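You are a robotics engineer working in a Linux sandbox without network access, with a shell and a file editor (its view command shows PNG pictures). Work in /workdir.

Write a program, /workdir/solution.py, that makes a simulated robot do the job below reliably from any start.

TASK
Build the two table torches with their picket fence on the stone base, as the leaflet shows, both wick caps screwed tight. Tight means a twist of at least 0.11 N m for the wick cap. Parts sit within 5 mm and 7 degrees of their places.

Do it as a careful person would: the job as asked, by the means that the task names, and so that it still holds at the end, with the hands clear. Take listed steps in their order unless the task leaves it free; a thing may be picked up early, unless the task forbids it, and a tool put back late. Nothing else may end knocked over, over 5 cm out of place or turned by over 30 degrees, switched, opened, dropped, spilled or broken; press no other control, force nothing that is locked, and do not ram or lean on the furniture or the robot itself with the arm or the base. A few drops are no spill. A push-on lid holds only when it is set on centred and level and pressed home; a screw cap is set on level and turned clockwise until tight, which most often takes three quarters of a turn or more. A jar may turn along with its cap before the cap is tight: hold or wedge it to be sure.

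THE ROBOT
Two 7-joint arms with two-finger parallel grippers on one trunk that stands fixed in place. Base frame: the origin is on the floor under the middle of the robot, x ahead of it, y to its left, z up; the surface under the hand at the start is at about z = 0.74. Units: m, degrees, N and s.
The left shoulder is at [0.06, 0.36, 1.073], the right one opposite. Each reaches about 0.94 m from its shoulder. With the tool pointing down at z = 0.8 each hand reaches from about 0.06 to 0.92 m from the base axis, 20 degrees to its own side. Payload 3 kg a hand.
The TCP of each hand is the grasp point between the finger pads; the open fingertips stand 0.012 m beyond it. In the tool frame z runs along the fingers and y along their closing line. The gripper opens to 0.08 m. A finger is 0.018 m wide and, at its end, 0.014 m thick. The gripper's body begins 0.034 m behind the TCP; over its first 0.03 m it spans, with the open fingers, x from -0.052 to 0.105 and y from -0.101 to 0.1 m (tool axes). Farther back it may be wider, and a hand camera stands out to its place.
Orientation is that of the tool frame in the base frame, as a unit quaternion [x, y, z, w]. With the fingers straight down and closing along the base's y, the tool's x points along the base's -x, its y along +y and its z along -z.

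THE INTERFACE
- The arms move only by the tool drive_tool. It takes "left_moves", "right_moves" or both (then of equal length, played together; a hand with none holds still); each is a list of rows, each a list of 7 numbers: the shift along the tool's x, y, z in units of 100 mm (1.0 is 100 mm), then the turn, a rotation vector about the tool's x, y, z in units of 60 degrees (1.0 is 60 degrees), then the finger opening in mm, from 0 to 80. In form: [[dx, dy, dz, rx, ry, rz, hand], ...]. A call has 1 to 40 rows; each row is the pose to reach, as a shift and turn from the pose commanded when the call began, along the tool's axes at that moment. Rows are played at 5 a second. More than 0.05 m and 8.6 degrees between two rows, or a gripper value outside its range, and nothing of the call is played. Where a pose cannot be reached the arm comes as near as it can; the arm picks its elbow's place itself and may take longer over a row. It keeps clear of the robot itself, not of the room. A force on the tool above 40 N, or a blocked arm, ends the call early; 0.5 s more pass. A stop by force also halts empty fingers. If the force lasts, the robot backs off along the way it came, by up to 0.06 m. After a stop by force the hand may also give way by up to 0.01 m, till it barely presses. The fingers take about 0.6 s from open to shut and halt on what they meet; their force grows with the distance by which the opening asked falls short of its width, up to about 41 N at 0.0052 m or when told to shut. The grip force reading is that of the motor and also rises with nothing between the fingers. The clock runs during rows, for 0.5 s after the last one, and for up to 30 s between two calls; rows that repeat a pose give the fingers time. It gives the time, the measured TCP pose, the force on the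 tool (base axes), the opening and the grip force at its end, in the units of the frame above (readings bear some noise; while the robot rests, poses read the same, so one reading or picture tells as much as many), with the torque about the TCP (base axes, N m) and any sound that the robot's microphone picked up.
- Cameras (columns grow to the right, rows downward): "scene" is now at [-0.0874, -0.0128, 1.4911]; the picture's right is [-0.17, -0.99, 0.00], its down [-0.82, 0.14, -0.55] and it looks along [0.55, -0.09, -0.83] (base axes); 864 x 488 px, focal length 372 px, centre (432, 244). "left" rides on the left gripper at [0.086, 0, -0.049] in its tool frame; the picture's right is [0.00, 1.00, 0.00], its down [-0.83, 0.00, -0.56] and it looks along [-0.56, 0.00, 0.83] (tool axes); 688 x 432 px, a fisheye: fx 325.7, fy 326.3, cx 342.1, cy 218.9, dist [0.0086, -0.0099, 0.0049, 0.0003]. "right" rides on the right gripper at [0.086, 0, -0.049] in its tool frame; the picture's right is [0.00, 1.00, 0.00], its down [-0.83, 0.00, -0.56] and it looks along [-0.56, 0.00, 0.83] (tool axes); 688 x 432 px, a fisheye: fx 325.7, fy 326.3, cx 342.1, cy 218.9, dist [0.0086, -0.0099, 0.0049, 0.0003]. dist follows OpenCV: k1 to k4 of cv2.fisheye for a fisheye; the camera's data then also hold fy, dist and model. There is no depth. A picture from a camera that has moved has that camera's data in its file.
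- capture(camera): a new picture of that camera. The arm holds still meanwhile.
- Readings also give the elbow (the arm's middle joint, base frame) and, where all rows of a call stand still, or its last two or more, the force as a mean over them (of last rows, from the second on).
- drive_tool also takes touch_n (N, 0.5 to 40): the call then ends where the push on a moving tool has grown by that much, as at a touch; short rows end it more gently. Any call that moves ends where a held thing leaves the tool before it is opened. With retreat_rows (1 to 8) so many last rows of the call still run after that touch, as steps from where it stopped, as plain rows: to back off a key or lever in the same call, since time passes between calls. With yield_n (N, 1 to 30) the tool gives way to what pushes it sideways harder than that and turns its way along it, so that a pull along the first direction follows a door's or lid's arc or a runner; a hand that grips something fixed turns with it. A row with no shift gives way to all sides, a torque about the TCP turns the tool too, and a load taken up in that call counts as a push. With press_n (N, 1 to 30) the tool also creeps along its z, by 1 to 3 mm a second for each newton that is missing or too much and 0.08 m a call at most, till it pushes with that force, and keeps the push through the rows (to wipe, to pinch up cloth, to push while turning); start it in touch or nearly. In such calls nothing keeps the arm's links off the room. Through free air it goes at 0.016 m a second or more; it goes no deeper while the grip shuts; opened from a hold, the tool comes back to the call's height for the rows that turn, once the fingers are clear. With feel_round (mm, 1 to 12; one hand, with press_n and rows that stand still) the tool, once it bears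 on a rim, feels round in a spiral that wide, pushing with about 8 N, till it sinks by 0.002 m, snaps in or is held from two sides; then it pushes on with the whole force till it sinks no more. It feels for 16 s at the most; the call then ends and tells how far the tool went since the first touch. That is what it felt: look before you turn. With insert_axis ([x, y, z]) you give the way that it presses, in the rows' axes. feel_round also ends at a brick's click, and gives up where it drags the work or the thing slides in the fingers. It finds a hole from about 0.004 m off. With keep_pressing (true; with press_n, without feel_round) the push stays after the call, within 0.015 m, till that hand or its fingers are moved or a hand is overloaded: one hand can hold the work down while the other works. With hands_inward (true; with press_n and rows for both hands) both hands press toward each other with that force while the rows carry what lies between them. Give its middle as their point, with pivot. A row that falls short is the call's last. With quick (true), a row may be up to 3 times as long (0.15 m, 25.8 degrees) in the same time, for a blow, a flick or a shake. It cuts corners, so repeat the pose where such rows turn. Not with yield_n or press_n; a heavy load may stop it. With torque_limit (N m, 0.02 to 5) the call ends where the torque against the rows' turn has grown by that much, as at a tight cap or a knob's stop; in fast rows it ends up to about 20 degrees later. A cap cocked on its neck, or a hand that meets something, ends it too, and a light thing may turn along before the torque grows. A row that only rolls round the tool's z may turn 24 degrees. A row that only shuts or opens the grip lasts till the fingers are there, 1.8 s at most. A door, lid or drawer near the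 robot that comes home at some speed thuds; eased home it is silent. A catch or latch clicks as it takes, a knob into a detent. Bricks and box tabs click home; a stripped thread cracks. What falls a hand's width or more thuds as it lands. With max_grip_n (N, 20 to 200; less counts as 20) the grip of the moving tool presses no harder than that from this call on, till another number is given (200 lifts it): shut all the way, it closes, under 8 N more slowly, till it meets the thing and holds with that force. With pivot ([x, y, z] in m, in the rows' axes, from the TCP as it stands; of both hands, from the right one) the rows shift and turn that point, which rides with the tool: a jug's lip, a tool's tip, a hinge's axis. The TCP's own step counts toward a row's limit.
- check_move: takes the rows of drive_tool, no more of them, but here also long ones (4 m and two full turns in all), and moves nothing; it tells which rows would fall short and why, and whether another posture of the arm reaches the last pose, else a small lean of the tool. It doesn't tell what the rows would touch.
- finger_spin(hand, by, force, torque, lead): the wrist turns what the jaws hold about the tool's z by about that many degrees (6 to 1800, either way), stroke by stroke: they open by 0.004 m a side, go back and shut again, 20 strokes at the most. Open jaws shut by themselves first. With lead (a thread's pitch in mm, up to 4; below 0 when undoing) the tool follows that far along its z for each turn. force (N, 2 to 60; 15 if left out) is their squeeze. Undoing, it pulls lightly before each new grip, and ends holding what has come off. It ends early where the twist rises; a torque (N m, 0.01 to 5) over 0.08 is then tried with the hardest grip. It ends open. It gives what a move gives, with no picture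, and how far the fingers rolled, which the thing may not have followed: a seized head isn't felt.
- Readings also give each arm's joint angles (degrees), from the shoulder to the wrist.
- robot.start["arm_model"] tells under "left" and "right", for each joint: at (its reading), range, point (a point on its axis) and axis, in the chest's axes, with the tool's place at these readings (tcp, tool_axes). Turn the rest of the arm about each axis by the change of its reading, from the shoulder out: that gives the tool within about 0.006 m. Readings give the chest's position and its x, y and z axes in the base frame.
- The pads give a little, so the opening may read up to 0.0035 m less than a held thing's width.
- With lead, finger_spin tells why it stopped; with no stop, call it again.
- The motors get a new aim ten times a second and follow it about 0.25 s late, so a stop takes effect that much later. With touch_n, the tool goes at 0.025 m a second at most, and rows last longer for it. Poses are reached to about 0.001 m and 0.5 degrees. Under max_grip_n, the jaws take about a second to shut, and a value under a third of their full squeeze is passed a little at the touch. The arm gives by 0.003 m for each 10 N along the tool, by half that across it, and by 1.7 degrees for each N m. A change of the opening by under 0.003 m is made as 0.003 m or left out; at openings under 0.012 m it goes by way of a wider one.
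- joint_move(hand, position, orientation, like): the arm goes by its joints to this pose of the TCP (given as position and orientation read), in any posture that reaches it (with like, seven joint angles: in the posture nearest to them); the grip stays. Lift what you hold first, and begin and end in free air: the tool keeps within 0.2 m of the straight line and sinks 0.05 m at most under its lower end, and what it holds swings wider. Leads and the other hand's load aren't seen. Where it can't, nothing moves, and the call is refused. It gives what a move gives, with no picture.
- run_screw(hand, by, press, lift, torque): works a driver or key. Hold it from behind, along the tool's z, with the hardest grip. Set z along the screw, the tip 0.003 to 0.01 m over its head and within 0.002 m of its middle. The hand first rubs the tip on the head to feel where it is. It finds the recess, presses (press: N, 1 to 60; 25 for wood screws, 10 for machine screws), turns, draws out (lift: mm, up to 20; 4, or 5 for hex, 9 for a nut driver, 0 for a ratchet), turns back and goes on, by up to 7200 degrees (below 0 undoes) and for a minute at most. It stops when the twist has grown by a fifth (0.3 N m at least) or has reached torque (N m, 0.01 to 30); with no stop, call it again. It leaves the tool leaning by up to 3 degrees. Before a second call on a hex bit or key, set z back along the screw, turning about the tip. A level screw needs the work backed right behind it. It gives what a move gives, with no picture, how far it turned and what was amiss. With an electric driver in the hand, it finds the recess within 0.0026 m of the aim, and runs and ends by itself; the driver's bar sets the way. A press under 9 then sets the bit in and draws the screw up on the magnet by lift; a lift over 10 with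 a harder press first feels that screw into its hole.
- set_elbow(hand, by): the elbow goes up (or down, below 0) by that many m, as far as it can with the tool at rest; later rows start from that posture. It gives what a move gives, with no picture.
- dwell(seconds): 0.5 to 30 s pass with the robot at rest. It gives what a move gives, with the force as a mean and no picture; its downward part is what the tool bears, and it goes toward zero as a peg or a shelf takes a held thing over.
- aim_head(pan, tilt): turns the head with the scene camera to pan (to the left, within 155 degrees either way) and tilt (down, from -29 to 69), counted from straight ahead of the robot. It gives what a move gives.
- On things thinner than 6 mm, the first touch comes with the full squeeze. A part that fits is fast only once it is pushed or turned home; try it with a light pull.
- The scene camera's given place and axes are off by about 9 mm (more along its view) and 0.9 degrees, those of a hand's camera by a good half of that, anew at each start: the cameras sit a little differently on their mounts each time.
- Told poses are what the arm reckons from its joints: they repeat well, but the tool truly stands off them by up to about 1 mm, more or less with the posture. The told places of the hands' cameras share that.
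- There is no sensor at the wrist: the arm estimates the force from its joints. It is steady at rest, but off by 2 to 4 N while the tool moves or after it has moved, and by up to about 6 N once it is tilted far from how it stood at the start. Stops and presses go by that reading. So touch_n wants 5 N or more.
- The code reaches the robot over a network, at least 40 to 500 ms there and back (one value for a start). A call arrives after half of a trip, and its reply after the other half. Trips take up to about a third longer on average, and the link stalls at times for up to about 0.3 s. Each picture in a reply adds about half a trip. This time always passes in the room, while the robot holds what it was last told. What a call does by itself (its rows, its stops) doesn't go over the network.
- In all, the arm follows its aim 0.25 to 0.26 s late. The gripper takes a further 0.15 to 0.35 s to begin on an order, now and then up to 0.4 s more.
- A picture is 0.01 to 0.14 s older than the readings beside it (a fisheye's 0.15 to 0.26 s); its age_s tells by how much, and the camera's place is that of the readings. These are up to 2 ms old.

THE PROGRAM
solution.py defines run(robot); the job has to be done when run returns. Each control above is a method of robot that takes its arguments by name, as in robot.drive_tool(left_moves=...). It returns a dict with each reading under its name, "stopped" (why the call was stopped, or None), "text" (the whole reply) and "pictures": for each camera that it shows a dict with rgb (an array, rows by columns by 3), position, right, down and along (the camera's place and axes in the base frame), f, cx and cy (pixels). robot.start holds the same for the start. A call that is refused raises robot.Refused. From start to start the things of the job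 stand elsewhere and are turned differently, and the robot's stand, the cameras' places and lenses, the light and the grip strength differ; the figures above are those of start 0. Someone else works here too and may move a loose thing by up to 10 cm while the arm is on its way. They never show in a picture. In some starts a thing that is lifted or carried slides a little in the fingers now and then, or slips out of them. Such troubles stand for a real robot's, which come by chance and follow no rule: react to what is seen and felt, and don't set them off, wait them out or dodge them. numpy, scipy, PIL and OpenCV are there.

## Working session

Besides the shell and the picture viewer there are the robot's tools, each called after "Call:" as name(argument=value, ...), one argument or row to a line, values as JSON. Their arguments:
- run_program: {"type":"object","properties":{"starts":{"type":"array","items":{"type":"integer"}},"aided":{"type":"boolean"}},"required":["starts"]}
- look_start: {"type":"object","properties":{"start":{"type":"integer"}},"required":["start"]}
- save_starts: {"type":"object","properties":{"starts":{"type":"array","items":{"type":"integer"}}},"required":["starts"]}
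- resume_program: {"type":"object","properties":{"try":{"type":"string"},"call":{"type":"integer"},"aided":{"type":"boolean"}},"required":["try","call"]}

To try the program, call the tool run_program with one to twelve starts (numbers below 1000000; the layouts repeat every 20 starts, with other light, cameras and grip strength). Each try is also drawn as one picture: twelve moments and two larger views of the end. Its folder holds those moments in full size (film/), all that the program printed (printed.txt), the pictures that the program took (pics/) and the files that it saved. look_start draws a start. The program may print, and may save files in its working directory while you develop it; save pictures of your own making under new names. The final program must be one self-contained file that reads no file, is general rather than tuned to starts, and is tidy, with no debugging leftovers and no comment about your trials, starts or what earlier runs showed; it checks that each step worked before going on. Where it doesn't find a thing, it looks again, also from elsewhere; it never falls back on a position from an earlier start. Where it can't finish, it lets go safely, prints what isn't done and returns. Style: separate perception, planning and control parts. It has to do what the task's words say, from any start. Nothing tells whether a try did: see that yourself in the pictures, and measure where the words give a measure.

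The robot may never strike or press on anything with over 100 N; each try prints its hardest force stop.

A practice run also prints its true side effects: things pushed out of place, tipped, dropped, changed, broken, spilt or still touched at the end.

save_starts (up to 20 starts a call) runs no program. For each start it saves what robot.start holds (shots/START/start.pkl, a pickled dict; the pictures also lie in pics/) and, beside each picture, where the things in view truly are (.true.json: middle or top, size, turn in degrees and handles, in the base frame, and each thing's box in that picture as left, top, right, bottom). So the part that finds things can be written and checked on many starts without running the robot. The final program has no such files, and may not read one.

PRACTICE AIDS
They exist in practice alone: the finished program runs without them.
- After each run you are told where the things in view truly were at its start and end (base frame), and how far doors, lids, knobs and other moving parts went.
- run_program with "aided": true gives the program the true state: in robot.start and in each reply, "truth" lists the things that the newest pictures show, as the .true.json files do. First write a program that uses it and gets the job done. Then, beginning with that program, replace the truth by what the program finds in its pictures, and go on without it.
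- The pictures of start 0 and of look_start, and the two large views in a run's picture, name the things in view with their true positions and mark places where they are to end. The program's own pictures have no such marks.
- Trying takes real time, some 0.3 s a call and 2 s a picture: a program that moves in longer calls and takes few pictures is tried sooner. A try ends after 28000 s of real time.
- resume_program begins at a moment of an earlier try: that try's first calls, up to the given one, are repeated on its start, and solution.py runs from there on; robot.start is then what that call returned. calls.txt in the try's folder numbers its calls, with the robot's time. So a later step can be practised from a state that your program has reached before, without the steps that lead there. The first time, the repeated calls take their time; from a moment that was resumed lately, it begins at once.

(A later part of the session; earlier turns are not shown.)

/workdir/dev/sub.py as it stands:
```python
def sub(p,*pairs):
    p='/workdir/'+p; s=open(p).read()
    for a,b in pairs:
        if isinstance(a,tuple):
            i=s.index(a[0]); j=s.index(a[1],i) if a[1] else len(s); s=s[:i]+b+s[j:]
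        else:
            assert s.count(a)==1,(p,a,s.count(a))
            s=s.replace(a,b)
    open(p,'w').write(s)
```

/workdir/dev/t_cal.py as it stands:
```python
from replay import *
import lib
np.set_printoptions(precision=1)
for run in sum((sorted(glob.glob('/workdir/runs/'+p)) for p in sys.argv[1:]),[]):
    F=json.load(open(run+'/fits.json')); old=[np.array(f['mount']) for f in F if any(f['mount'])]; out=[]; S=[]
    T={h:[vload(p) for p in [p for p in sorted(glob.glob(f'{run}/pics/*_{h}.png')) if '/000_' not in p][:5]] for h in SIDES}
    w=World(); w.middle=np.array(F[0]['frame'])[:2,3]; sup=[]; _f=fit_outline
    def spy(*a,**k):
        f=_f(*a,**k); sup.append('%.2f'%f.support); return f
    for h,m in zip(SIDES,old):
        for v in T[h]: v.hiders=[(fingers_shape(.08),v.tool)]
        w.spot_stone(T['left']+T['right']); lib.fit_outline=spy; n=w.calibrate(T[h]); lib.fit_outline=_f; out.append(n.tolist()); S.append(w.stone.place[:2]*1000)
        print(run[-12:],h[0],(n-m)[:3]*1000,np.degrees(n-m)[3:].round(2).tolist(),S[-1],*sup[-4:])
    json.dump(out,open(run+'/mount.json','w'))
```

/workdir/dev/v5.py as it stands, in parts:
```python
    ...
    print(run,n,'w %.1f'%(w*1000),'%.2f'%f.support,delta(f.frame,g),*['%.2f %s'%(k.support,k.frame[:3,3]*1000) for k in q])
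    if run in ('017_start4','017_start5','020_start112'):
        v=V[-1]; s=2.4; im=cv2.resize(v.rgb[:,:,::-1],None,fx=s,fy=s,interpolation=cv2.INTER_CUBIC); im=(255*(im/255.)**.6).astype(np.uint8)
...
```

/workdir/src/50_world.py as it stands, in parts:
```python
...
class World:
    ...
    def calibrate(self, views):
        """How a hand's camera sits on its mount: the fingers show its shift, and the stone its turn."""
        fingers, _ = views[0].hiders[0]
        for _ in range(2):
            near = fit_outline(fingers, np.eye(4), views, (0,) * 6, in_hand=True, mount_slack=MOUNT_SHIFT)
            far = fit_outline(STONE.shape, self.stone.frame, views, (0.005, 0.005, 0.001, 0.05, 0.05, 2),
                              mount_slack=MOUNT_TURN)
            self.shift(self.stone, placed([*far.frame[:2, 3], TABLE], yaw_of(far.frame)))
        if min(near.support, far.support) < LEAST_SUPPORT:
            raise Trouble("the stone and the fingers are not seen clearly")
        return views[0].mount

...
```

```bash
cd /workdir/dev; sed -i 's/        for _ in range(2):\n            near/X/' ../src/50_world.py; python3 - <<'E'
from sub import sub
sub('src/50_world.py',('        for _ in range(2):\n            near','        for _ in range(3):\n            near'))
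E
(python3 t_cal.py '020*' >/dev/null & python3 t_cal.py '017*' >/dev/null; wait); python3 replay.py fence '020*' '017_start[13]*'; python3 replay.py cane,basket,canister,cap '020*' | sed 's/020_start//; s/  */ /g' | awk '{print}' | sort -k3,3 -s
```

```text
020_start100 77 fence 0.89 [-0.3 -0.3 -0.1  0.7  0.1 -0.1] 0.92 [-0.3 -0.3 -0.1  0.7  0.1 -0.1] -> 0
020_start101 78 fence 0.77 [-1.  -0.7 -0.3  0.5  0.3 -0.1] 0.83 [-0.1 -0.3 -3.1 -0.1 -0.1 -0.3] -> 0
020_start104 93 fence 0.94 [ 2.4 -0.7 -0.2  0.8  0.1  0.3] 0.68 [ 0.6 -0.5 -4.7 -0.4 -0.3  0.1] -> 0
020_start105 78 fence 0.89 [-0.   0.8 -0.7  0.8  0.   0. ] 0.88 [ 0.   0.7 -1.3  0.7 -0.1  0. ] -> 0
020_start112 78 fence 0.77 [-2.7 -1.  -0.7 -0.1  1.1  0.1] 0.80 [-1.7 -0.9 -3.8  0.2 -0.5  0.1] -> 0
020_start117 108 fence 0.73 [-2.7 -1.1 -0.3 -0.8  0.3 -0. ] 0.83 [-2.6 -0.9 -1.9 -0.3  0.2  0. ] -> 1
020_start118 108 fence 0.88 [-1.4  1.4 -0.3  1.2  0.2 -0.1] 0.77 [-0.5  0.8 -7.5 -1.1  0.2 -0.2] -> 0
020_start118 190 fence 0.91 [-0.3  1.1 -0.5  1.3  0.3 -0.2] 0.79 [ 0.3  0.4 -7.5 -1.1  0.2 -0.3] -> 0
020_start118 272 fence 0.87 [-0.4  1.  -0.3  0.9  0.2  0.3] 0.74 [ 0.   0.7 -4.8 -0.5 -0.1  0.2] -> 0
017_start10 76 fence 0.85 [-1.2 -0.2 -0.2 -0.5  0.6 -0.1] 0.79 [-0.7 -0.5 -2.6  0.   0.3 -0.1] -> 0
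017_start18 79 fence 0.82 [ 0.4 -1.8  0.3  0.7  0.1 -0.2] 0.85 [ 0.4 -1.8  1.1  0.9  0.  -0.2] -> 0
017_start18 124 fence 0.88 [ 0.1 -1.9  0.1  0.6  0.   0.3] 0.84 [ 0.  -1.9  0.8  0.8  0.1  0.3] -> 0
017_start18 169 fence 0.85 [ 0.9 -1.8 -0.1  1.  -0.   0.3] 0.85 [ 1.  -1.8 -0.2  1.  -0.1  0.3] -> 0
017_start3 78 fence 0.87 [ 0.5  0.2 -0.2 -0.7  0.1 -0.2] 0.89 [-0.3  0.2 -0.  -0.8  0.  -0.2] -> 0
100 96 basket 0.88 [ 0.5 -0. -0.9 -0.6 0.2 -0.1] 0.89 [ 0.8 -0. -1.2 -0.6 0.2 -0.1] -> 0
101 103 basket 0.83 [-0.7 -0.3 -0.5 0.1 0.8 0. ] 0.91 [ 1.2 0. -1.9 0.3 -0.3 0. ] -> 1
101 121 basket 0.92 [ 0.8 0.3 -0.2 -0.2 -0. -0. ] 0.93 [ 0.9 0.4 -0.3 -0.2 -0. -0. ] -> 0
104 112 basket 0.80 [-0.8 -0.1 -0.6 0.3 0.6 -0. ] 0.84 [-2.8 0.1 3. 0.7 -0.1 -0. ] -> 0
104 130 basket 0.78 [-0.7 -0.3 -0.7 0.2 0.7 0. ] 0.85 [ 1.2 -0.5 -2. 0.1 -0.4 -0. ] -> 0
105 96 basket 0.89 [ 0.4 0.2 -1.1 -0.2 -0.1 0. ] 0.91 [ 1.2 0.2 -1.8 -0.2 -0.6 -0. ] -> 0
105 142 basket 0.89 [-0.1 0.1 -0.4 -0.4 0.2 0. ] 0.88 [ 0.1 0.1 -0.5 -0.4 0.1 0. ] -> 0
112 97 basket 0.89 [ 0.1 0. -1.1 -0. 0.1 -0. ] 0.91 [ 0.4 -0. -1.4 -0. -0.1 0. ] -> 0
112 143 basket 0.84 [-0.2 -0.5 -1. -0.1 0.3 -0. ] 0.84 [ 1.2 -0.3 -2.2 0.1 -0.5 0. ] -> 0
117 127 basket 0.86 [-0.1 0.4 -1.2 -0.1 0. 0. ] 0.86 [ 0.1 0.3 -1.3 -0. 0. 0. ] -> 0
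117 145 basket 0.80 [-0.1 0. -1.2 -0.2 -0.4 -0. ] 0.81 [ 0.7 -0.2 -2.2 -0.2 -1. 0. ] -> 0
100 41 cane 1.00 [-0.2 -0.4 0.1 -0. 1. -0. ] 0.97 [-1.7 -0.5 0.7 -0.1 1.6 -0. ] -> 0
100 59 cane 0.99 [-0.6 -0. -0. 0.3 1.1 -0. ] 0.99 [-1.9 -0. 0.3 0.3 1.7 -0. ] -> 0
101 41 cane 0.97 [-0.6 0. 0. -0.2 0.8 -0. ] 0.96 [-1.9 0.1 0.8 -0.2 1.4 -0. ] -> 0
101 59 cane 0.97 [-0.4 -0.2 0. 0. 1.2 0. ] 0.94 [-1.5 -0.2 -0.1 0. 1.8 0. ] -> 0
104 55 cane 0.98 [-0.7 -0.2 0.1 0.1 1.4 -0. ] 1.00 [-1.9 -0.3 2.3 0.1 1.6 -0. ] -> 0
104 74 cane 0.96 [ 0.2 -0.3 0. -0.1 1.1 -0. ] 0.96 [-1.3 -0.3 1. -0.1 1.7 0. ] -> 0
105 41 cane 0.95 [-0.7 -0.1 -0.6 -0.1 1.3 -0. ] 0.96 [-0.3 -0.2 -0.8 -0.1 1.2 0. ] -> 0
105 60 cane 0.79 [-1.8 -0.2 -0.8 0.1 0.7 -0. ] 0.96 [-2.3 -0.1 -0.6 0.1 2.5 -0. ] -> 1
109 55 cane 0.96 [-0.3 0.2 0.1 0.4 1.3 -0. ] 0.94 [-1. 0.3 0.3 0.4 1.6 -0. ] -> 0
112 40 cane 0.98 [-0.9 0.1 -0.3 -0.1 1.2 -0. ] 1.00 [-1.6 0.1 -0. -0.1 1.5 -0. ] -> 0
112 59 cane 0.99 [-0.6 0. -0.2 0.4 1. -0. ] 0.98 [-1.8 0.1 0.2 0.4 1.6 -0. ] -> 0
117 71 cane 0.96 [-0.9 0. -0.3 -0.2 1.2 0. ] 0.96 [-1. 0. -0.3 -0.2 1.3 0. ] -> 0
117 89 cane 0.98 [-1.3 0.4 -0.4 0.4 1. -0. ] 0.98 [-1.8 0.4 -0.2 0.4 1.2 -0. ] -> 0
118 41 cane 0.98 [-0. 0. 0.1 -0.2 1.2 -0. ] 0.98 [-0.9 0. 0.5 -0.2 1.5 0. ] -> 0
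118 60 cane 1.00 [-2. 0.2 -0.4 0. 1.6 0. ] 1.00 [-2.7 0.2 -0.1 0.1 2.1 -0. ] -> 0
101 139 canister 0.98 [ 0.3 1.1 -0.9 -0. 1.3 0. ] 0.95 [ 0.8 1. -1.2 -0.2 0.7 0. ] -> 0
101 157 canister 0.97 [-2.1 1. -0.6 -0.1 -0.1 -0. ] 0.97 [-2.4 1. -0.6 -0.1 0.4 -0. ] -> 0
104 175 canister 0.86 [-1.5 -1. -0.5 0.2 -0.6 0. ] 0.96 [-2.3 -1.1 -0.8 0.1 0.7 -0. ] -> 1
105 160 canister 0.96 [-0.4 -1.5 -1.1 -0.2 0.5 -0. ] 0.96 [-0.1 -1.5 -1.5 -0.2 0.4 0. ] -> 0
105 178 canister 0.96 [-0.2 -1.7 -0.8 -0.4 -0.2 -0. ] 0.98 [ 0.2 -1.7 -1. -0.4 -0.7 -0. ] -> 0
112 162 canister 0.96 [ 1.2 -2.2 0.2 -0.3 0.7 -0. ] 0.96 [ 1.3 -2.2 0.2 -0.3 0.6 -0. ] -> 0
112 180 canister 0.98 [ 0.3 -1.7 -0.3 -0.1 0.4 0. ] 0.96 [ 0.5 -1.7 -0.4 -0.1 0.1 0. ] -> 0
117 164 canister 0.93 [-0.1 -1.6 -0.8 -0.1 0.4 0. ] 0.94 [ 0.2 -1.6 -0.9 -0.1 0.3 0. ] -> 0
117 182 canister 0.95 [ 0.1 -0.3 -0.9 -0.1 0.4 0. ] 0.96 [ 0.4 -0.3 -1.1 -0.1 0.2 -0. ] -> 0
101 177 cap 0.77 [-0.7 1.3 -0.7 -0.3 -0.5 0. ] 0.97 [ 1.6 1.3 -2.2 0.1 0.8 0. ] -> 1
101 240 cap 0.94 [ 2.3 1.2 1.2 -0.2 0.2 0. ] 0.94 [ 1.9 1.2 1.5 -0.2 0.1 0. ] -> 0
105 197 cap 0.99 [-0.3 -1.8 -1.1 -0.4 0.2 0. ] 0.98 [ 0.2 -1.8 -1.4 -0.4 0.5 -0. ] -> 0
105 253 cap 0.98 [-0.3 -1.5 -1. -0.1 0.7 0. ] 0.97 [ 0.2 -1.5 -1.7 -0.1 2. -0. ] -> 0
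112 200 cap 0.93 [ 2.7 -1. -0. -0.1 0.4 0. ] 0.93 [ 2.9 -1. -0.2 -0.1 0.5 -0. ] -> 0
112 256 cap 0.97 [-0. -2.2 -0.2 -0. 0.8 0. ] 0.95 [ 0.1 -2.2 -0.3 -0. 0.8 0. ] -> 0
117 201 cap 0.98 [ 0.9 -1.3 -0.9 -0. 0.5 -0. ] 0.98 [ 1.4 -1.3 -1.3 -0. 0.8 0. ] -> 0
117 257 cap 0.98 [-0.1 -1.4 -0.8 -0.1 0.9 0. ] 0.98 [ 0.2 -1.4 -1.1 -0.1 1.1 0. ] -> 0
```

```bash
cd /workdir; ls; wc -l src/*; cat src/10* src/20* src/30*
```

```text
__pycache__
build.sh
dev
pics
runs
shots
solution.py
src
start0
view
   64 src/10_head.py
  189 src/20_shapes.py
   96 src/30_view.py
  116 src/35_fit.py
   86 src/40_search.py
  124 src/50_world.py
  164 src/60_body.py
  221 src/65_plan.py
  142 src/70_control.py
  390 src/80_job.py
 1592 total
"""Builds the two table torches and their picket fence on the stone base.

The steps follow the leaflet: canes into the stone, fence over the canes, baskets on the
canes, canisters into the baskets, wick caps on and tight. Lengths are in m, angles in
degrees. The parts of this file: shapes, perception, planning, control, the job.
"""
from collections import Counter
from contextlib import suppress
from dataclasses import dataclass, replace
from functools import cache, cached_property, partial
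from itertools import islice, product

import cv2
import numpy as np
from scipy.ndimage import binary_erosion, binary_opening
from scipy.spatial import ConvexHull, KDTree
from scipy.spatial.distance import cdist
from scipy.spatial.transform import Rotation

cv2.setNumThreads(1)

TABLE = 0.74
UP = np.array([0.0, 0.0, 1.0])


class Trouble(Exception):
    """A step did not work."""


def placed(position, yaw=0.0):
    """The upright frame at a position, as a 4 x 4 matrix."""
    frame = np.eye(4)
    frame[:3, :3] = Rotation.from_euler("z", yaw, degrees=True).as_matrix()
    frame[:3, 3] = position
    return frame


def nudge(change):
    """The frame for a shift and a turn (a rotation vector in rad)."""
    frame = placed(change[:3])
    frame[:3, :3] = Rotation.from_rotvec(change[3:]).as_matrix()
    return frame


def apply(frame, points):
    return np.asarray(points) @ frame[:3, :3].T + frame[:3, 3]


def yaw_of(frame):
    return np.degrees(np.arctan2(frame[1, 0], frame[0, 0]))


def lean_of(frame):
    return np.degrees(np.arccos(np.clip(frame[2, 2], -1, 1)))


def wrapped(angle):
    return (angle + 180) % 360 - 180


def length(vectors):
    return np.linalg.norm(vectors, axis=-1)


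# ======================================================================== shapes


def ring(radius, z, x=0.0, y=0.0, count=40):
    turn = np.linspace(0, 2 * np.pi, count, endpoint=False)
    return np.c_[x + radius * np.cos(turn), y + radius * np.sin(turn), np.full(count, z)]


def lathe(*profile):
    """A convex round body from (radius, height) pairs."""
    return np.concatenate([ring(radius, z) for radius, z in profile])


def block(xs, ys, zs):
    return np.array([(x, y, z) for x in xs for y in ys for z in zs], float)


def trace(corners, spacing):
    """Evenly spaced points and their directions along a closed line."""
    steps = np.roll(corners, -1, axis=0) - corners
    sizes = length(steps)
    ends = np.cumsum(sizes)
    at = np.arange(spacing / 2, ends[-1], spacing)
    i = np.searchsorted(ends, at)
    directions = steps[i] / sizes[i, None]
    return corners[i] + directions * (at - ends[i] + sizes[i])[:, None], directions


class Shape:
    """A thing as convex pieces, and further edges that show on it. Its origin is under its foot."""

    def __init__(self, colour, pieces, edges=(), spacing=0.002):
        self.colour, self.pieces, self.edges, self.spacing = colour, pieces, list(edges), spacing
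        self.faces = [np.unique(ConvexHull(piece).equations.round(7), axis=0) for piece in pieces]
        self.corners = np.concatenate(pieces)
        self.height = self.corners[:, 2].max()

    def moved(self, frame):
        return Shape(self.colour, [apply(frame, piece) for piece in self.pieces],
                     [apply(frame, edge) for edge in self.edges], self.spacing)

    def distance(self, points):
        """About how far the points are outside the thing; below 0 inside."""
        return np.min([(points @ f[:, :3].T + f[:, 3]).max(axis=1) for f in self.faces], axis=0)

    @cached_property
    def balls(self):
        """Small balls (x, y, z, radius) that line the surface from within."""
        axes = [np.arange(low + 0.002, high, 0.008) for low, high in zip(self.corners.min(0), self.corners.max(0))]
        points = np.stack(np.meshgrid(*axes), axis=-1).reshape(-1, 3)
        sparse = np.unique(np.round(self.corners / 0.005), axis=0, return_index=True)[1]
        balls = np.r_[np.c_[points, -self.distance(points)], np.c_[self.corners[sparse], 0 * sparse]]
        return balls[(balls[:, 3] >= 0) & (balls[:, 3] < 0.008)]

    def hides(self, eye, points, skin=0.0004):
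        """Which of the points lie behind the thing as seen from the eye."""
        hidden = np.zeros(len(points), bool)
        for faces in self.faces:
            rate = (points - eye) @ faces[:, :3].T
            reach = -(faces[:, :3] @ eye + faces[:, 3] + skin) / np.where(rate == 0, 1e-12, rate)
            enters = np.where(rate < 0, reach, 0).max(axis=1)
            leaves = np.where(rate >= 0, reach, 1).min(axis=1)
            hidden |= enters < np.minimum(leaves, 1)
        return hidden

    def outline(self, eye):
        """Points and directions of the edges that can be seen from the eye."""
        along = self.corners.mean(axis=0) - eye
        axes = np.linalg.svd(along[None])[2]
        lines = list(self.edges)
        for piece in self.pieces:
            seen = (piece - eye) @ axes.T
            flat = (seen[:, 1:] / seen[:, :1]).astype(np.float32)
            lines.append(piece[cv2.convexHull(flat, returnPoints=False)[:, 0]])
        traces = [trace(line, self.spacing) for line in lines]
        points, directions = (np.concatenate(part) for part in zip(*traces))
        shown = ~self.hides(eye, points)
        return points[shown], directions[shown]


HOLE_Y = 0.07
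STONE_TOP = 0.036
STONE_SHAPE = Shape(
    "sand", [block((-0.055, 0.055), (-0.12, 0.12), (0, STONE_TOP))],
    [block((-0.055, 0.055), (-0.12, 0.12), (STONE_TOP,))[[0, 1, 3, 2]]]
    + [ring(0.0106, STONE_TOP, y=y) for y in (-HOLE_Y, HOLE_Y)], spacing=0.003)


CANE_SHAPE = Shape("bamboo", [lathe((0.0083, 0), (0.01, 0.0037), (0.01, 0.1363), (0.0083, 0.14))])

WALL_X = -0.019
PLATE_TOP = 0.008
PICKET = ((0.009, 0), (0.009, 0.0634), (0.0059, 0.072), (0, 0.0785))
FENCE_SHAPE = Shape(
    "white",
    [block((WALL_X, 0.019), (-0.095, 0.095), (0, PLATE_TOP)),
     block((WALL_X, -0.0147), (-0.095, 0.095), (0.0465, 0.0558))]
    + [np.concatenate([block((-0.023, WALL_X), (y - half, y + half), (z,)) for half, z in PICKET])
       for y in 0.028 * np.arange(-3, 4)],
    [ring(0.0112, PLATE_TOP, y=y) for y in (-HOLE_Y, HOLE_Y)], spacing=0.003)

BASKET_SHAPE = Shape(
    "wicker",
    [lathe((0.0149, 0), (0.0149, 0.02)), lathe((0.016, 0.011), (0.016, 0.018)),
     lathe((0.0158, 0.0207), (0.026, 0.0455), (0.0262, 0.0815), (0.0234, 0.088))],
    [ring(0.022, 0.088)])

CANISTER_SHAPE = Shape(
    "black",
    [lathe((0.0196, 0), (0.021, 0.0019), (0.021, 0.0528), (0.0196, 0.055)),
     lathe((0.0126, 0.05), (0.0126, 0.0622), (0.0114, 0.065))])

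CAP_SHAPE = Shape(
    "copper",
    [lathe((0.0151, 0), (0.016, 0.0005), (0.016, 0.0135), (0.014, 0.015)),
     lathe((0.0046, 0.0192), (0.0051, 0.0304), (0.0035, 0.033))],
    [ring(0.0153, 0.0142)], spacing=0.0015)

# A finger's pad, tip, shank and root as seen along the tool's x: y from its inner face, and z.
FINGER = (((0.0002, 0.0089), (0.009, 0.0089), (0.009, -0.0063), (0.0002, -0.0063)),
          ((0.009, 0.0089), (0.014, 0.0089), (0.014, -0.0063), (0.009, -0.0063)),
          ((0.008, -0.0066), (0.0155, -0.0066), (0.026, -0.0225), (0.0183, -0.0225)),
          ((0.013, -0.0235), (0.026, -0.0235), (0.026, -0.036), (0.013, -0.036)))


@cache
def fingers_shape(opening):
    """Both fingers, in the tool's frame."""
    return Shape("black", [np.array([(x, side * (opening / 2 + y), z) for x in (-0.0088, 0.0088) for y, z in piece])
                           for side in (-1, 1) for piece in FINGER])


@dataclass(frozen=True)
class Kind:
    """A kind of part and how it is handled. Heights count from the table."""
    name: str
    shape: Shape
    grip: tuple
    width: float
    opening: float
    entry: float
    seat: float
    stands: float = 0.0
    round: bool = True
    upright: "Kind" = None
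    tip: float = 0.0


def fallen(kind, tilt, along, tip, lifted=0.0):
    """A round part on its side, with its top toward +y.

    It is gripped at along from its foot, turned up by tip, and let go with its foot lifted off the table so far.
    """
    rest = nudge(np.radians([0, 0, 0, -tilt, 0, 0])) @ placed(-along * UP)
    rest[2, 3] -= apply(rest, kind.shape.corners)[:, 2].min()
    grip = (0, 0, max(apply(rest, along * UP)[2], 0.018))
    return replace(kind, shape=kind.shape.moved(rest), grip=grip, seat=along + lifted, stands=0.0,
                   round=False, upright=kind, tip=tip)


STONE = Kind("stone", STONE_SHAPE, (0, 0, 0), 0.11, 0, entry=0, seat=0, round=False)
CANE = Kind("cane", CANE_SHAPE, (0, 0, 0.122), 0.0192, 0.044, entry=STONE_TOP, seat=0.008, stands=0.006)
FENCE = Kind("fence", FENCE_SHAPE, (-0.021, 0, 0.07), 0.0036, 0.03, entry=0.148, seat=STONE_TOP, round=False)
BASKET = Kind("basket", BASKET_SHAPE, (0, 0, 0.070), 0.052, 0.075, entry=0.148, seat=0.126)
CANISTER = Kind("canister", CANISTER_SHAPE, (0, 0, 0.054), 0.0406, 0.064, entry=0.214, seat=0.1715)
CAP = Kind("cap", CAP_SHAPE, (0, 0, 0.018), 0.031, 0.054, entry=0.2365, seat=0.2335)
PARTS = {CANE: 2, FENCE: 1, BASKET: 2, CANISTER: 2, CAP: 2}
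FALLEN = (fallen(CANE, 90, 0.115, 90), fallen(BASKET, 76, 0.068, 76), fallen(BASKET, 90, 0.068, 90),
          fallen(CANISTER, 90, 0.043, 85), fallen(CAP, 90, 0.007, 72, 0.017), fallen(CAP, 123, 0.007, 82, 0.026))
GOES_ON = {FENCE: CANE, BASKET: CANE, CANISTER: BASKET, CAP: CANISTER}
TORCHES = {"left": HOLE_Y, "right": -HOLE_Y}
CAP_TIGHT = 0.2265


@dataclass(eq=False)
class Thing:
    kind: Kind
    frame: np.ndarray

    @property
    def shape(self):
        return self.kind.shape

    @property
    def place(self):
        return self.frame[:3, 3]

    def balls(self):
        return np.c_[apply(self.frame, self.shape.balls[:, :3]), self.shape.balls[:, 3]]
# ======================================================================== perception


# Bounds on log(R/G), log(G/B) and log(G), each counted from the table's own colour.
COLOURS = {
    "table": ((-0.15, 0.17), (-0.045, 0.11), (-1.6, 0.7)),
    "sand": ((0.22, 0.38), (-0.02, 0.17), (-0.85, 1.0)),
    "white": ((0.07, 0.28), (-0.24, -0.02), (-0.65, 1.2)),
    "bamboo": ((0.27, 0.50), (0.18, 0.60), (-1.0, 0.6)),
    "wicker": ((0.25, 0.53), (-0.08, 0.42), (-3.5, -0.35)),
    "black": ((0.05, 0.30), (-0.28, -0.04), (-2.5, -0.7)),
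    "copper": ((0.36, 0.85), (0.05, 0.70), (-1.3, 0.7)),
    "orange": ((0.90, 2.00), (-0.05, 0.70), (-1.8, 0.4)),
}
BIT = {name: 1 << i for i, name in enumerate(COLOURS)}
FINGER_ROW = 305


class View:
    """One picture, with the place and lens of its camera."""

    def __init__(self, picture, tool=None, hiders=()):
        self.rgb = np.ascontiguousarray(picture["rgb"], np.uint8)
        self.told = np.eye(4)
        self.told[:3, :3] = np.array([picture["right"], picture["down"], picture["along"]]).T
        self.told[:3, 3] = picture["position"]
        self.focal = np.array([picture["f"], picture.get("fy", picture["f"])])
        self.centre = np.array([picture["cx"], picture["cy"]])
        self.fisheye = picture.get("dist")
        self.tool, self.hiders = tool, list(hiders)
        self.correct(np.zeros(6))

    @cached_property
    def smooth(self):
        return cv2.GaussianBlur(self.rgb.astype(np.float32), (0, 0), 0.6)

    @cached_property
    def colours(self):
        """For each pixel, the bits of the colours that it may have."""
        red, green, blue = cv2.split(np.log(cv2.GaussianBlur(self.rgb.astype(np.float32), (0, 0), 1) + 6))
        tones = cv2.merge([red - green, green - blue, green])
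        table = (tones[..., 0] < -0.12) & (tones[..., 1] > 0.06)
        if table.any():
            tones -= np.median(tones[table], axis=0)
        bits = sum(cv2.inRange(tones, *np.transpose(bounds)) & BIT[name] for name, bounds in COLOURS.items())
        bits[self.rgb[..., 0] > 248] = BIT["sand"] | BIT["white"] | BIT["copper"] | BIT["bamboo"]
        return bits

    def colours_at(self, points):
        """The colour bits at the points, and which of the points are in clear view."""
        pixels = self.project(points)
        shown = self.shows(pixels)
        columns, rows = np.moveaxis(np.rint(pixels * shown[..., None]).astype(int), -1, 0)
        bits = self.colours[rows, columns] * shown
        if self.tool is not None:
            bits[rows >= FINGER_ROW] &= BIT["table"]
            shown &= (rows < FINGER_ROW) | (bits > 0)
        return bits, shown

    def correct(self, mount):
        """Takes the camera to sit on its mount by this shift and turn (rad) otherwise than told."""
        self.mount, self.frame = mount, self.told @ nudge(mount)
        self.eye = self.frame[:3, 3]

    def project(self, points):
        """Pixels of points in the base frame; far outside the picture for points behind it."""
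        seen = (points - self.eye.astype(points.dtype)) @ self.frame[:3, :3].astype(points.dtype)
        across, depth = seen[..., :2], seen[..., 2]
        if self.fisheye is None:
            scale = 1 / np.maximum(depth, 1e-4)
        else:
            radius = np.hypot(across[..., 0], across[..., 1]) + 1e-9
            angle = np.arctan2(radius, depth)
            scale = angle * np.polyval([*self.fisheye[::-1], 1], np.minimum(angle**2, 2)) / radius
        return (across * scale[..., None] * self.focal + self.centre).astype(points.dtype)

    def shows(self, pixels, border=2):
        size = np.array(self.rgb.shape[1::-1])
        inside = ((pixels >= border) & (pixels < size - 1 - border)).all(axis=-1)
        if self.fisheye is not None:
            inside &= length((pixels - self.centre) / self.focal) < 1.05
        return inside

    def edge_strength(self, pixels, normals, reach):
        """How sharply the colour changes at each half pixel along the normals."""
        steps = np.arange(-2 * reach - 2, 2 * reach + 3) / 2
        spots = pixels[:, None] + steps[:, None] * normals[:, None]
        along = normals[:, None, ::-1] * [1, -1]
        colour = sum(sample(self.smooth, spots + k * along) for k in (-1, 0, 1)) / 3
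        change = length(colour[:, 4:] - colour[:, :-4])
        level = length(colour[:, 4:] + colour[:, :-4]) / 2
        return change / np.sqrt(level + 30) * self.shows(spots[:, 2:-2])


def sample(image, pixels):
    return cv2.remap(image, pixels.astype(np.float32), None, cv2.INTER_LINEAR)
```

```bash
cd /workdir; cat src/35* src/40* src/50*
```

```text
@dataclass
class Fit:
    frame: np.ndarray
    support: float


def edge_rows(shape, frame, view, hiders, axes):
    """The shape's outline in a view: pixels, normals, and how far they move along the normals
    as the thing is nudged in the frame of the axes (6 columns) or the camera in its own (6 more)."""
    points, directions = shape.outline(apply(np.linalg.inv(frame), view.eye))
    world = apply(frame, points)
    pixels = view.project(world)
    tangents = view.project(apply(frame, points + 1e-4 * directions)) - pixels
    broadside = length(tangents) * length(world - view.eye) / (1e-4 * view.focal[0])
    keep = view.shows(pixels) & (np.diff(np.floor(np.cumsum(broadside)), prepend=0) > 0)
    for other, place in [*hiders, *(hider for hider in view.hiders if hider[0] is not shape)]:
        back = np.linalg.inv(place)
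        keep &= ~other.hides(apply(back, view.eye), apply(back, world), skin=-0.001)
    world, pixels, tangents = world[keep], pixels[keep], tangents[keep]
    normals = tangents[:, ::-1] * [1, -1] / length(tangents)[:, None]
    slope = np.stack([((view.project(world + 1e-5 * axis) - pixels) * normals).sum(axis=1) / 1e-5
                      for axis in np.eye(3)], axis=1)
    columns = [np.c_[slope @ f[:3, :3], np.cross(world - f[:3, 3], slope) @ f[:3, :3]]
               for f in (axes, view.frame)]
    return pixels, normals, np.c_[columns[0], -columns[1]]


def worth(rows):
    """Weights that sum to 1, and favour the outline's points that tell what few others tell."""
    leverage = (rows * np.linalg.solve(rows.T @ rows + np.eye(rows.shape[1]), rows.T).T).sum(axis=1)
    return leverage / leverage.sum()


def vote(strength, slopes, slack):
    """Of many trial nudges, the one that lays the outline on the most edges."""
    reach = strength.shape[1] // 2
    score = cv2.GaussianBlur(np.minimum(strength, 2.5), (0, 1), 2.0)
    rows, weights = np.arange(len(score)), worth(slopes * slack)
    random = np.random.default_rng(0)
    best = np.zeros(len(slack))
    for spread in (1.0, 0.4, 0.15):
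        trials = best + random.normal(size=(500, len(slack))) * slack * spread
        trials[0] = best
        moves = np.clip(np.rint(2 * trials @ slopes.T).astype(int), -reach, reach) + reach
        unlikely = 0.01 * ((trials / np.maximum(slack, 1e-9)) ** 2).sum(axis=1)
        best = trials[(score[rows, moves] @ weights - unlikely).argmax()]
    return best


def nearest_edges(strength, spread):
    """For each row the offset in pixels of the strong edge near its middle, and its strength."""
    offsets = (np.arange(strength.shape[1]) - strength.shape[1] // 2) / 2
    left, middle, right = strength[:, :-2], strength[:, 1:-1], strength[:, 2:]
    peaks = np.where((middle >= left) & (middle > right), middle, 0)
    rows = np.arange(len(peaks))
    i = (peaks * np.exp(-0.5 * (offsets[1:-1] / spread) ** 2)).argmax(axis=1)
    left, middle, right = left[rows, i], middle[rows, i], right[rows, i]
    between = (right - left) / np.maximum(2 * (2 * middle - left - right), 1e-6)
    return offsets[1:-1][i] + np.clip(between, -0.5, 0.5) / 2, peaks[rows, i]


def fit_outline(shape, frame, views, slack, hiders=(), in_hand=False, mount_slack=(0,) * 6):
    """Moves the shape from a guessed frame until its outline lies on the edges in the views.

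    slack tells how far off the guess may be: shifts along and turns about the shape's own axes.
    With in_hand the frame and the slack count from the tool. With mount_slack the views' camera
    is fitted too, and left corrected.
    """
    def moved(by):
        return nudge(by) @ frame if in_hand else frame @ nudge(by)

    slack = np.r_[slack, mount_slack] * np.tile([1, 1, 1, *[np.pi / 180] * 3], 2)
    change, support, mount = np.zeros(12), 0.0, views[0].mount
    for spread in (None, 2.5, 1.5, 1.0, 1.0):
        now = moved(change[:6])
        rows = []
        for view in views:
            if any(mount_slack):
                view.correct(mount + change[6:])
            at, axes = (view.tool @ now, view.tool) if in_hand else (now, now)
            rows.append(edge_rows(shape, at, view, hiders, axes))
        slopes = np.concatenate([row[2] for row in rows])
        if len(slopes) < 20:
            return Fit(frame, 0.0)
        reach = 6 if spread else int(np.clip(3 * length(slopes * slack).max(), 6, 60))
        strength = np.concatenate([view.edge_strength(*row[:2], reach)
                                   for view, row in zip(views, rows) if len(row[0])])
        if spread is None:
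            change = vote(strength, slopes, slack)
            continue
        offsets, peaks = nearest_edges(strength, 1.5 * spread)
        step, scaled = np.zeros(12), slopes * slack
        for _ in range(5):
            misses = offsets - slopes @ step
            weights = np.minimum(peaks, 1.5) / (1 + (1.5 * misses / spread) ** 2) ** 2 / 6
            pull = scaled.T @ (weights * offsets) - change / np.maximum(slack, 1e-9)
            step = slack * np.linalg.solve(scaled.T * weights @ scaled + np.eye(12), pull)
        change = change + step
        support = worth(scaled) @ ((np.abs(misses) < 0.9 + 0.0003 * length(slopes[:, :3])) & (peaks > 0.5))
    return Fit(moved(change[:6]), support)


def locate(shape, frame, views, slacks, hiders=(), in_hand=False):
    """The fit within the first slack, or within a further one if that is distinctly better."""
    best = None
    for slack in slacks:
        fit = fit_outline(shape, frame, views, slack, hiders, in_hand)
        if best is None or fit.support > best.support + 0.08:
            best = fit
        if best.support > 0.9:
            break
    return best


CELL = 0.005
LEVEL = 0.01
LOW_LEVELS = 4
PARASOL_RIM = TABLE + 0.28


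class Volume:
    """What colours the views show for each cell of a box of space over the table."""

    def __init__(self, views, middle, reach, height):
        xs, ys = (np.arange(c - r, c + r, CELL, dtype=np.float32) for c, r in zip(middle, reach))
        self.ground = np.stack(np.meshgrid(xs, ys, indexing="ij"), axis=-1)
        self.heights = np.arange(LEVEL / 2, height, LEVEL)
        self.bits = np.zeros((len(views), len(self.heights), len(xs), len(ys)), np.uint8)
        self.seen = np.zeros(self.bits.shape[1:], np.uint8)
        for k, height in enumerate(self.heights):
            points = np.dstack([self.ground, np.full(self.seen[k].shape, TABLE + height, np.float32)])
            for i, view in enumerate(views):
                self.bits[i, k], shown = view.colours_at(points)
                self.seen[k] += shown

    def count(self, colour):
        return (self.bits & BIT[colour] > 0).sum(axis=0, dtype=np.uint8)

    def share(self, colour):
        return self.count(colour) / np.maximum(self.seen, 1).astype(np.float32)

    def table(self):
        """Which cells lie over the table."""
        green = cv2.morphologyEx(np.uint8(self.share("table")[0] > 0.5), cv2.MORPH_OPEN, np.ones((5, 5), np.uint8))
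        mask = np.zeros_like(green)
        if green.any():
            cv2.fillConvexPoly(mask, cv2.convexHull(cv2.findNonZero(green)), 1)
        return mask > 0

    def matches(self, shape, yaws, foot=0.0, count=4):
        """The frames at which the shape is most filled with its colour and has the table around it."""
        contrast = self.share(shape.colour) - self.share("table")
        radius = length(shape.corners[:, :2]).max()
        half = int(radius / CELL) + 4
        steps = np.arange(-half, half + 1) * CELL
        levels = np.flatnonzero(self.heights < foot + shape.height + 0.015)
        z, x, y = np.meshgrid(self.heights[levels] - foot, steps, steps, indexing="ij")
        distance = shape.distance(np.c_[x.ravel(), y.ravel(), z.ravel()]).reshape(x.shape)
        inside = np.clip(0.5 - distance / CELL, 0, 1)
        around = (distance > 0.005) & (distance < 0.016)
        weights = inside / inside.sum() - 0.8 * around / around.sum()
        scores = np.zeros((len(yaws), *self.ground.shape[:2]), np.float32)
        for score, yaw in zip(scores, yaws):
            turn = cv2.getRotationMatrix2D((half, half), float(yaw), 1)
            for k in levels:
                score += cv2.filter2D(contrast[k], -1, cv2.warpAffine(weights[k], turn, weights[k].shape))
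        scores[:, ~self.table()] = -1
        found = []
        for _ in range(count):
            i, *cell = np.unravel_index(scores.argmax(), scores.shape)
            place = self.ground[tuple(cell)]
            found.append((float(scores.max()), placed([*place, TABLE + foot], yaws[i])))
            alike = np.abs(wrapped(np.asarray(yaws) - yaws[i])) < 45
            scores[alike[:, None, None] & (length(self.ground - place) < 0.035)] = -1
        return found

    def clutter(self):
        """Points on whatever stands on the table: where no view sees through to the table's top.

        Thin columns are left out: they are gaps between things into which no view reached.
        """
        solid = np.logical_and.accumulate(self.count("table") == 0, axis=0)
        solid &= np.logical_or.accumulate(binary_erosion(self.table(), iterations=3)) & (self.seen[0] >= 2)
        solid = solid[:, ::2, ::2]
        solid[LOW_LEVELS:] = binary_opening(solid[LOW_LEVELS:], np.ones((1, 5, 5)))
        k, i, j = np.nonzero(solid & ~binary_erosion(solid, border_value=1))
        return np.c_[self.ground[2 * i, 2 * j], TABLE + self.heights[k]]


def parasol_points(views):
    """Points on the rim of the parasol that reaches over the table, and on its canopy."""
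    xs, ys = np.meshgrid(np.arange(0.3, 1.4, CELL), np.arange(-0.7, 0.9, CELL))
    plane = np.dstack([xs, ys, np.full(xs.shape, PARASOL_RIM)])
    orange = sum(view.colours_at(plane)[0] & BIT["orange"] > 0 for view in views)
    inner = cv2.morphologyEx(np.uint8(orange > 0), cv2.MORPH_OPEN, np.ones((9, 9), np.uint8)) > 0
    if not inner.any():
        return np.zeros((0, 3))
    corners = plane[inner][ConvexHull(plane[inner][:, :2]).vertices]
    rim, directions = trace(corners, 0.012)
    return np.concatenate([rim + rise * (np.cross(UP, directions) + UP) for rise in (0, 0.02, 0.04, 0.06)])


LEAST_SUPPORT = 0.5
STONE_YAWS = np.arange(-40, 41, 10)
# How far a thing is likely to be, and how far it may be, from where it is thought to be:
# shifts along and turns about x, y and z.
KNOWN_STONE = ((0.003, 0.003, 0, 0, 0, 1),)
SPOTTED_STONE = ((0.006, 0.006, 0, 0, 0, 4),)
STANDING = ((0.004, 0.004, 0, 0, 0, 3), (0.012, 0.012, 0, 0, 0, 8))
BUILT = ((0.0015, 0.0015, 0.0005, 1, 1, 0.5), (0.004, 0.004, 0.001, 3, 3, 1))
PLACED = ((0.0015, 0.0015, 0.002, 1.5, 1.5, 0.5), (0.003, 0.003, 0.005, 8, 8, 2))
HELD = ((0.0015, 0.0012, 0.0006, 1, 2, 0.5), (0.003, 0.0012, 0.006, 1, 6, 0.5))
MOUNT_SHIFT, MOUNT_TURN = (0.004, 0.004, 0.005, 0, 0, 0), (0.0003, 0.0003, 0.0003, 0.4, 0.4, 0.4)


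class World:
    """Where things are, as far as the pictures have shown."""

    def __init__(self):
        self.stone, self.middle = None, None
        self.built, self.loose = {}, []
        self.room, self.sides, self.table = None, None, None

    def others(self, *left_out):
        return [thing for thing in (self.stone, *self.built.values(), *self.loose) if thing not in left_out]

    def seat(self, kind, y):
        return self.stone.frame @ placed((0, y, kind.seat))

    def bearers(self, kind, y):
        """The parts on which a part of this kind goes."""
        return [thing for (other, at), thing in self.built.items()
                if other is GOES_ON.get(kind) and (at == y or not kind.round)]

    def mouth(self, kind, y):
        """The frame at which a part begins to go onto its seat."""
        tops = np.array([apply(thing.frame, thing.shape.height * UP) for thing in self.bearers(kind, y)])
        if len(tops) == 0:
            return self.stone.frame @ placed((0, y, kind.entry))
        across = (tops[0] - tops[-1]) * np.sign(tops[0, 1] - tops[-1, 1])
        return placed([*tops.mean(axis=0)[:2], TABLE + kind.entry], np.degrees(np.arctan2(-across[0], across[1])))

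    def sits(self, thing, y):
        """Whether a part is upright and all the way down on its seat."""
        kind = thing.kind
        beside = length(thing.place[:2] - self.mouth(kind, y)[:2, 3])
        above = thing.place[2] - TABLE - kind.seat
        return beside < 0.004 and above < min(0.004, 0.6 * (kind.entry - kind.seat)) and lean_of(thing.frame) < 6

    def measure(self, thing, views, slacks):
        """Corrects a thing's frame by the views; tells whether they show it there."""
        hiders = [(other.shape, other.frame) for other in self.others(thing)
                  if length(other.place[:2] - thing.place[:2]) < 0.25]
        fit = locate(thing.shape, thing.frame, views, np.multiply(slacks, [1] * 5 + [not thing.kind.round]), hiders)
        if fit.support >= LEAST_SUPPORT:
            self.shift(thing, fit.frame)
        return fit.support >= LEAST_SUPPORT

    def shift(self, thing, frame):
        if thing is self.stone:
            for part in self.built.values():
                part.frame = frame @ np.linalg.inv(thing.frame) @ part.frame
        thing.frame = frame

    def spot_stone(self, views):
        """Takes the stone to be at the likeliest place; tells whether anything there is like it."""
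        middle, reach = ((0.62, 0), (0.35, 0.35)) if self.middle is None else (self.middle, (0.26, 0.35))
        score, frame = Volume(views, middle, reach, 0.06).matches(STONE.shape, STONE_YAWS, count=1)[0]
        if score < 0.5:
            return False
        self.stone = self.stone or Thing(STONE, frame)
        self.shift(self.stone, frame)
        return True

    def find_stone(self, views):
        return (self.measure(self.stone, views, KNOWN_STONE)
                or self.spot_stone(views) and self.measure(self.stone, views, SPOTTED_STONE))

    def calibrate(self, views):
        """How a hand's camera sits on its mount: the fingers show its shift, and the stone its turn."""
        fingers, _ = views[0].hiders[0]
        for _ in range(3):
            near = fit_outline(fingers, np.eye(4), views, (0,) * 6, in_hand=True, mount_slack=MOUNT_SHIFT)
            far = fit_outline(STONE.shape, self.stone.frame, views, (0.005, 0.005, 0.001, 0.05, 0.05, 2),
                              mount_slack=MOUNT_TURN)
            self.shift(self.stone, placed([*far.frame[:2, 3], TABLE], yaw_of(far.frame)))
        if min(near.support, far.support) < LEAST_SUPPORT:
            raise Trouble("the stone and the fingers are not seen clearly")
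        return views[0].mount

    def missing(self, kind):
        return PARTS[kind] - sum(kind in (thing.kind, thing.kind.upright) for thing in self.others())

    def find_parts(self, views):
        """Looks for the parts that are not known to be built in or to stand about."""
        volume = Volume(views, self.middle, (0.26, 0.6), 0.17)
        for part in filter(self.missing, PARTS):
            matches = []
            for kind in [part, *(kind for kind in FALLEN if kind.upright is part)]:
                yaws = [0] if kind.round else np.arange(-180, 180, 7.5)
                matches += [(score - 0.1 * (kind is not part), Thing(kind, frame))
                            for score, frame in volume.matches(kind.shape, yaws, kind.stands, count=5)]
            matches.sort(key=lambda match: -match[0])
            free = (thing for _, thing in matches if self.apart(thing.place[None], self.others())[0] > 0.008)
            for thing in islice(free, 8):
                if self.missing(part) and self.measure(thing, views, STANDING):
                    self.loose.append(thing)

    def map_room(self, views, scenes):
        """Notes the table and everything over it that is not part of the job."""
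        volume = Volume(views, self.middle + (0.04, 0), (0.3, 0.68), 0.28)
        clutter = volume.clutter()
        points = np.r_[clutter[self.apart(clutter, self.others()) > 0.012], parasol_points(scenes)]
        self.room = np.c_[points, np.full(len(points), 0.003)]
        self.table = volume.ground[binary_erosion(volume.table(), iterations=16)]
        across = volume.ground[volume.table()][:, 1]
        self.sides = (across.min(), across.max())

    @staticmethod
    def apart(points, things):
        """How far the points are from the things, as seen from above."""
        return KDTree(np.concatenate([thing.balls()[:, :2] for thing in things])).query(points[:, :2])[0]
```

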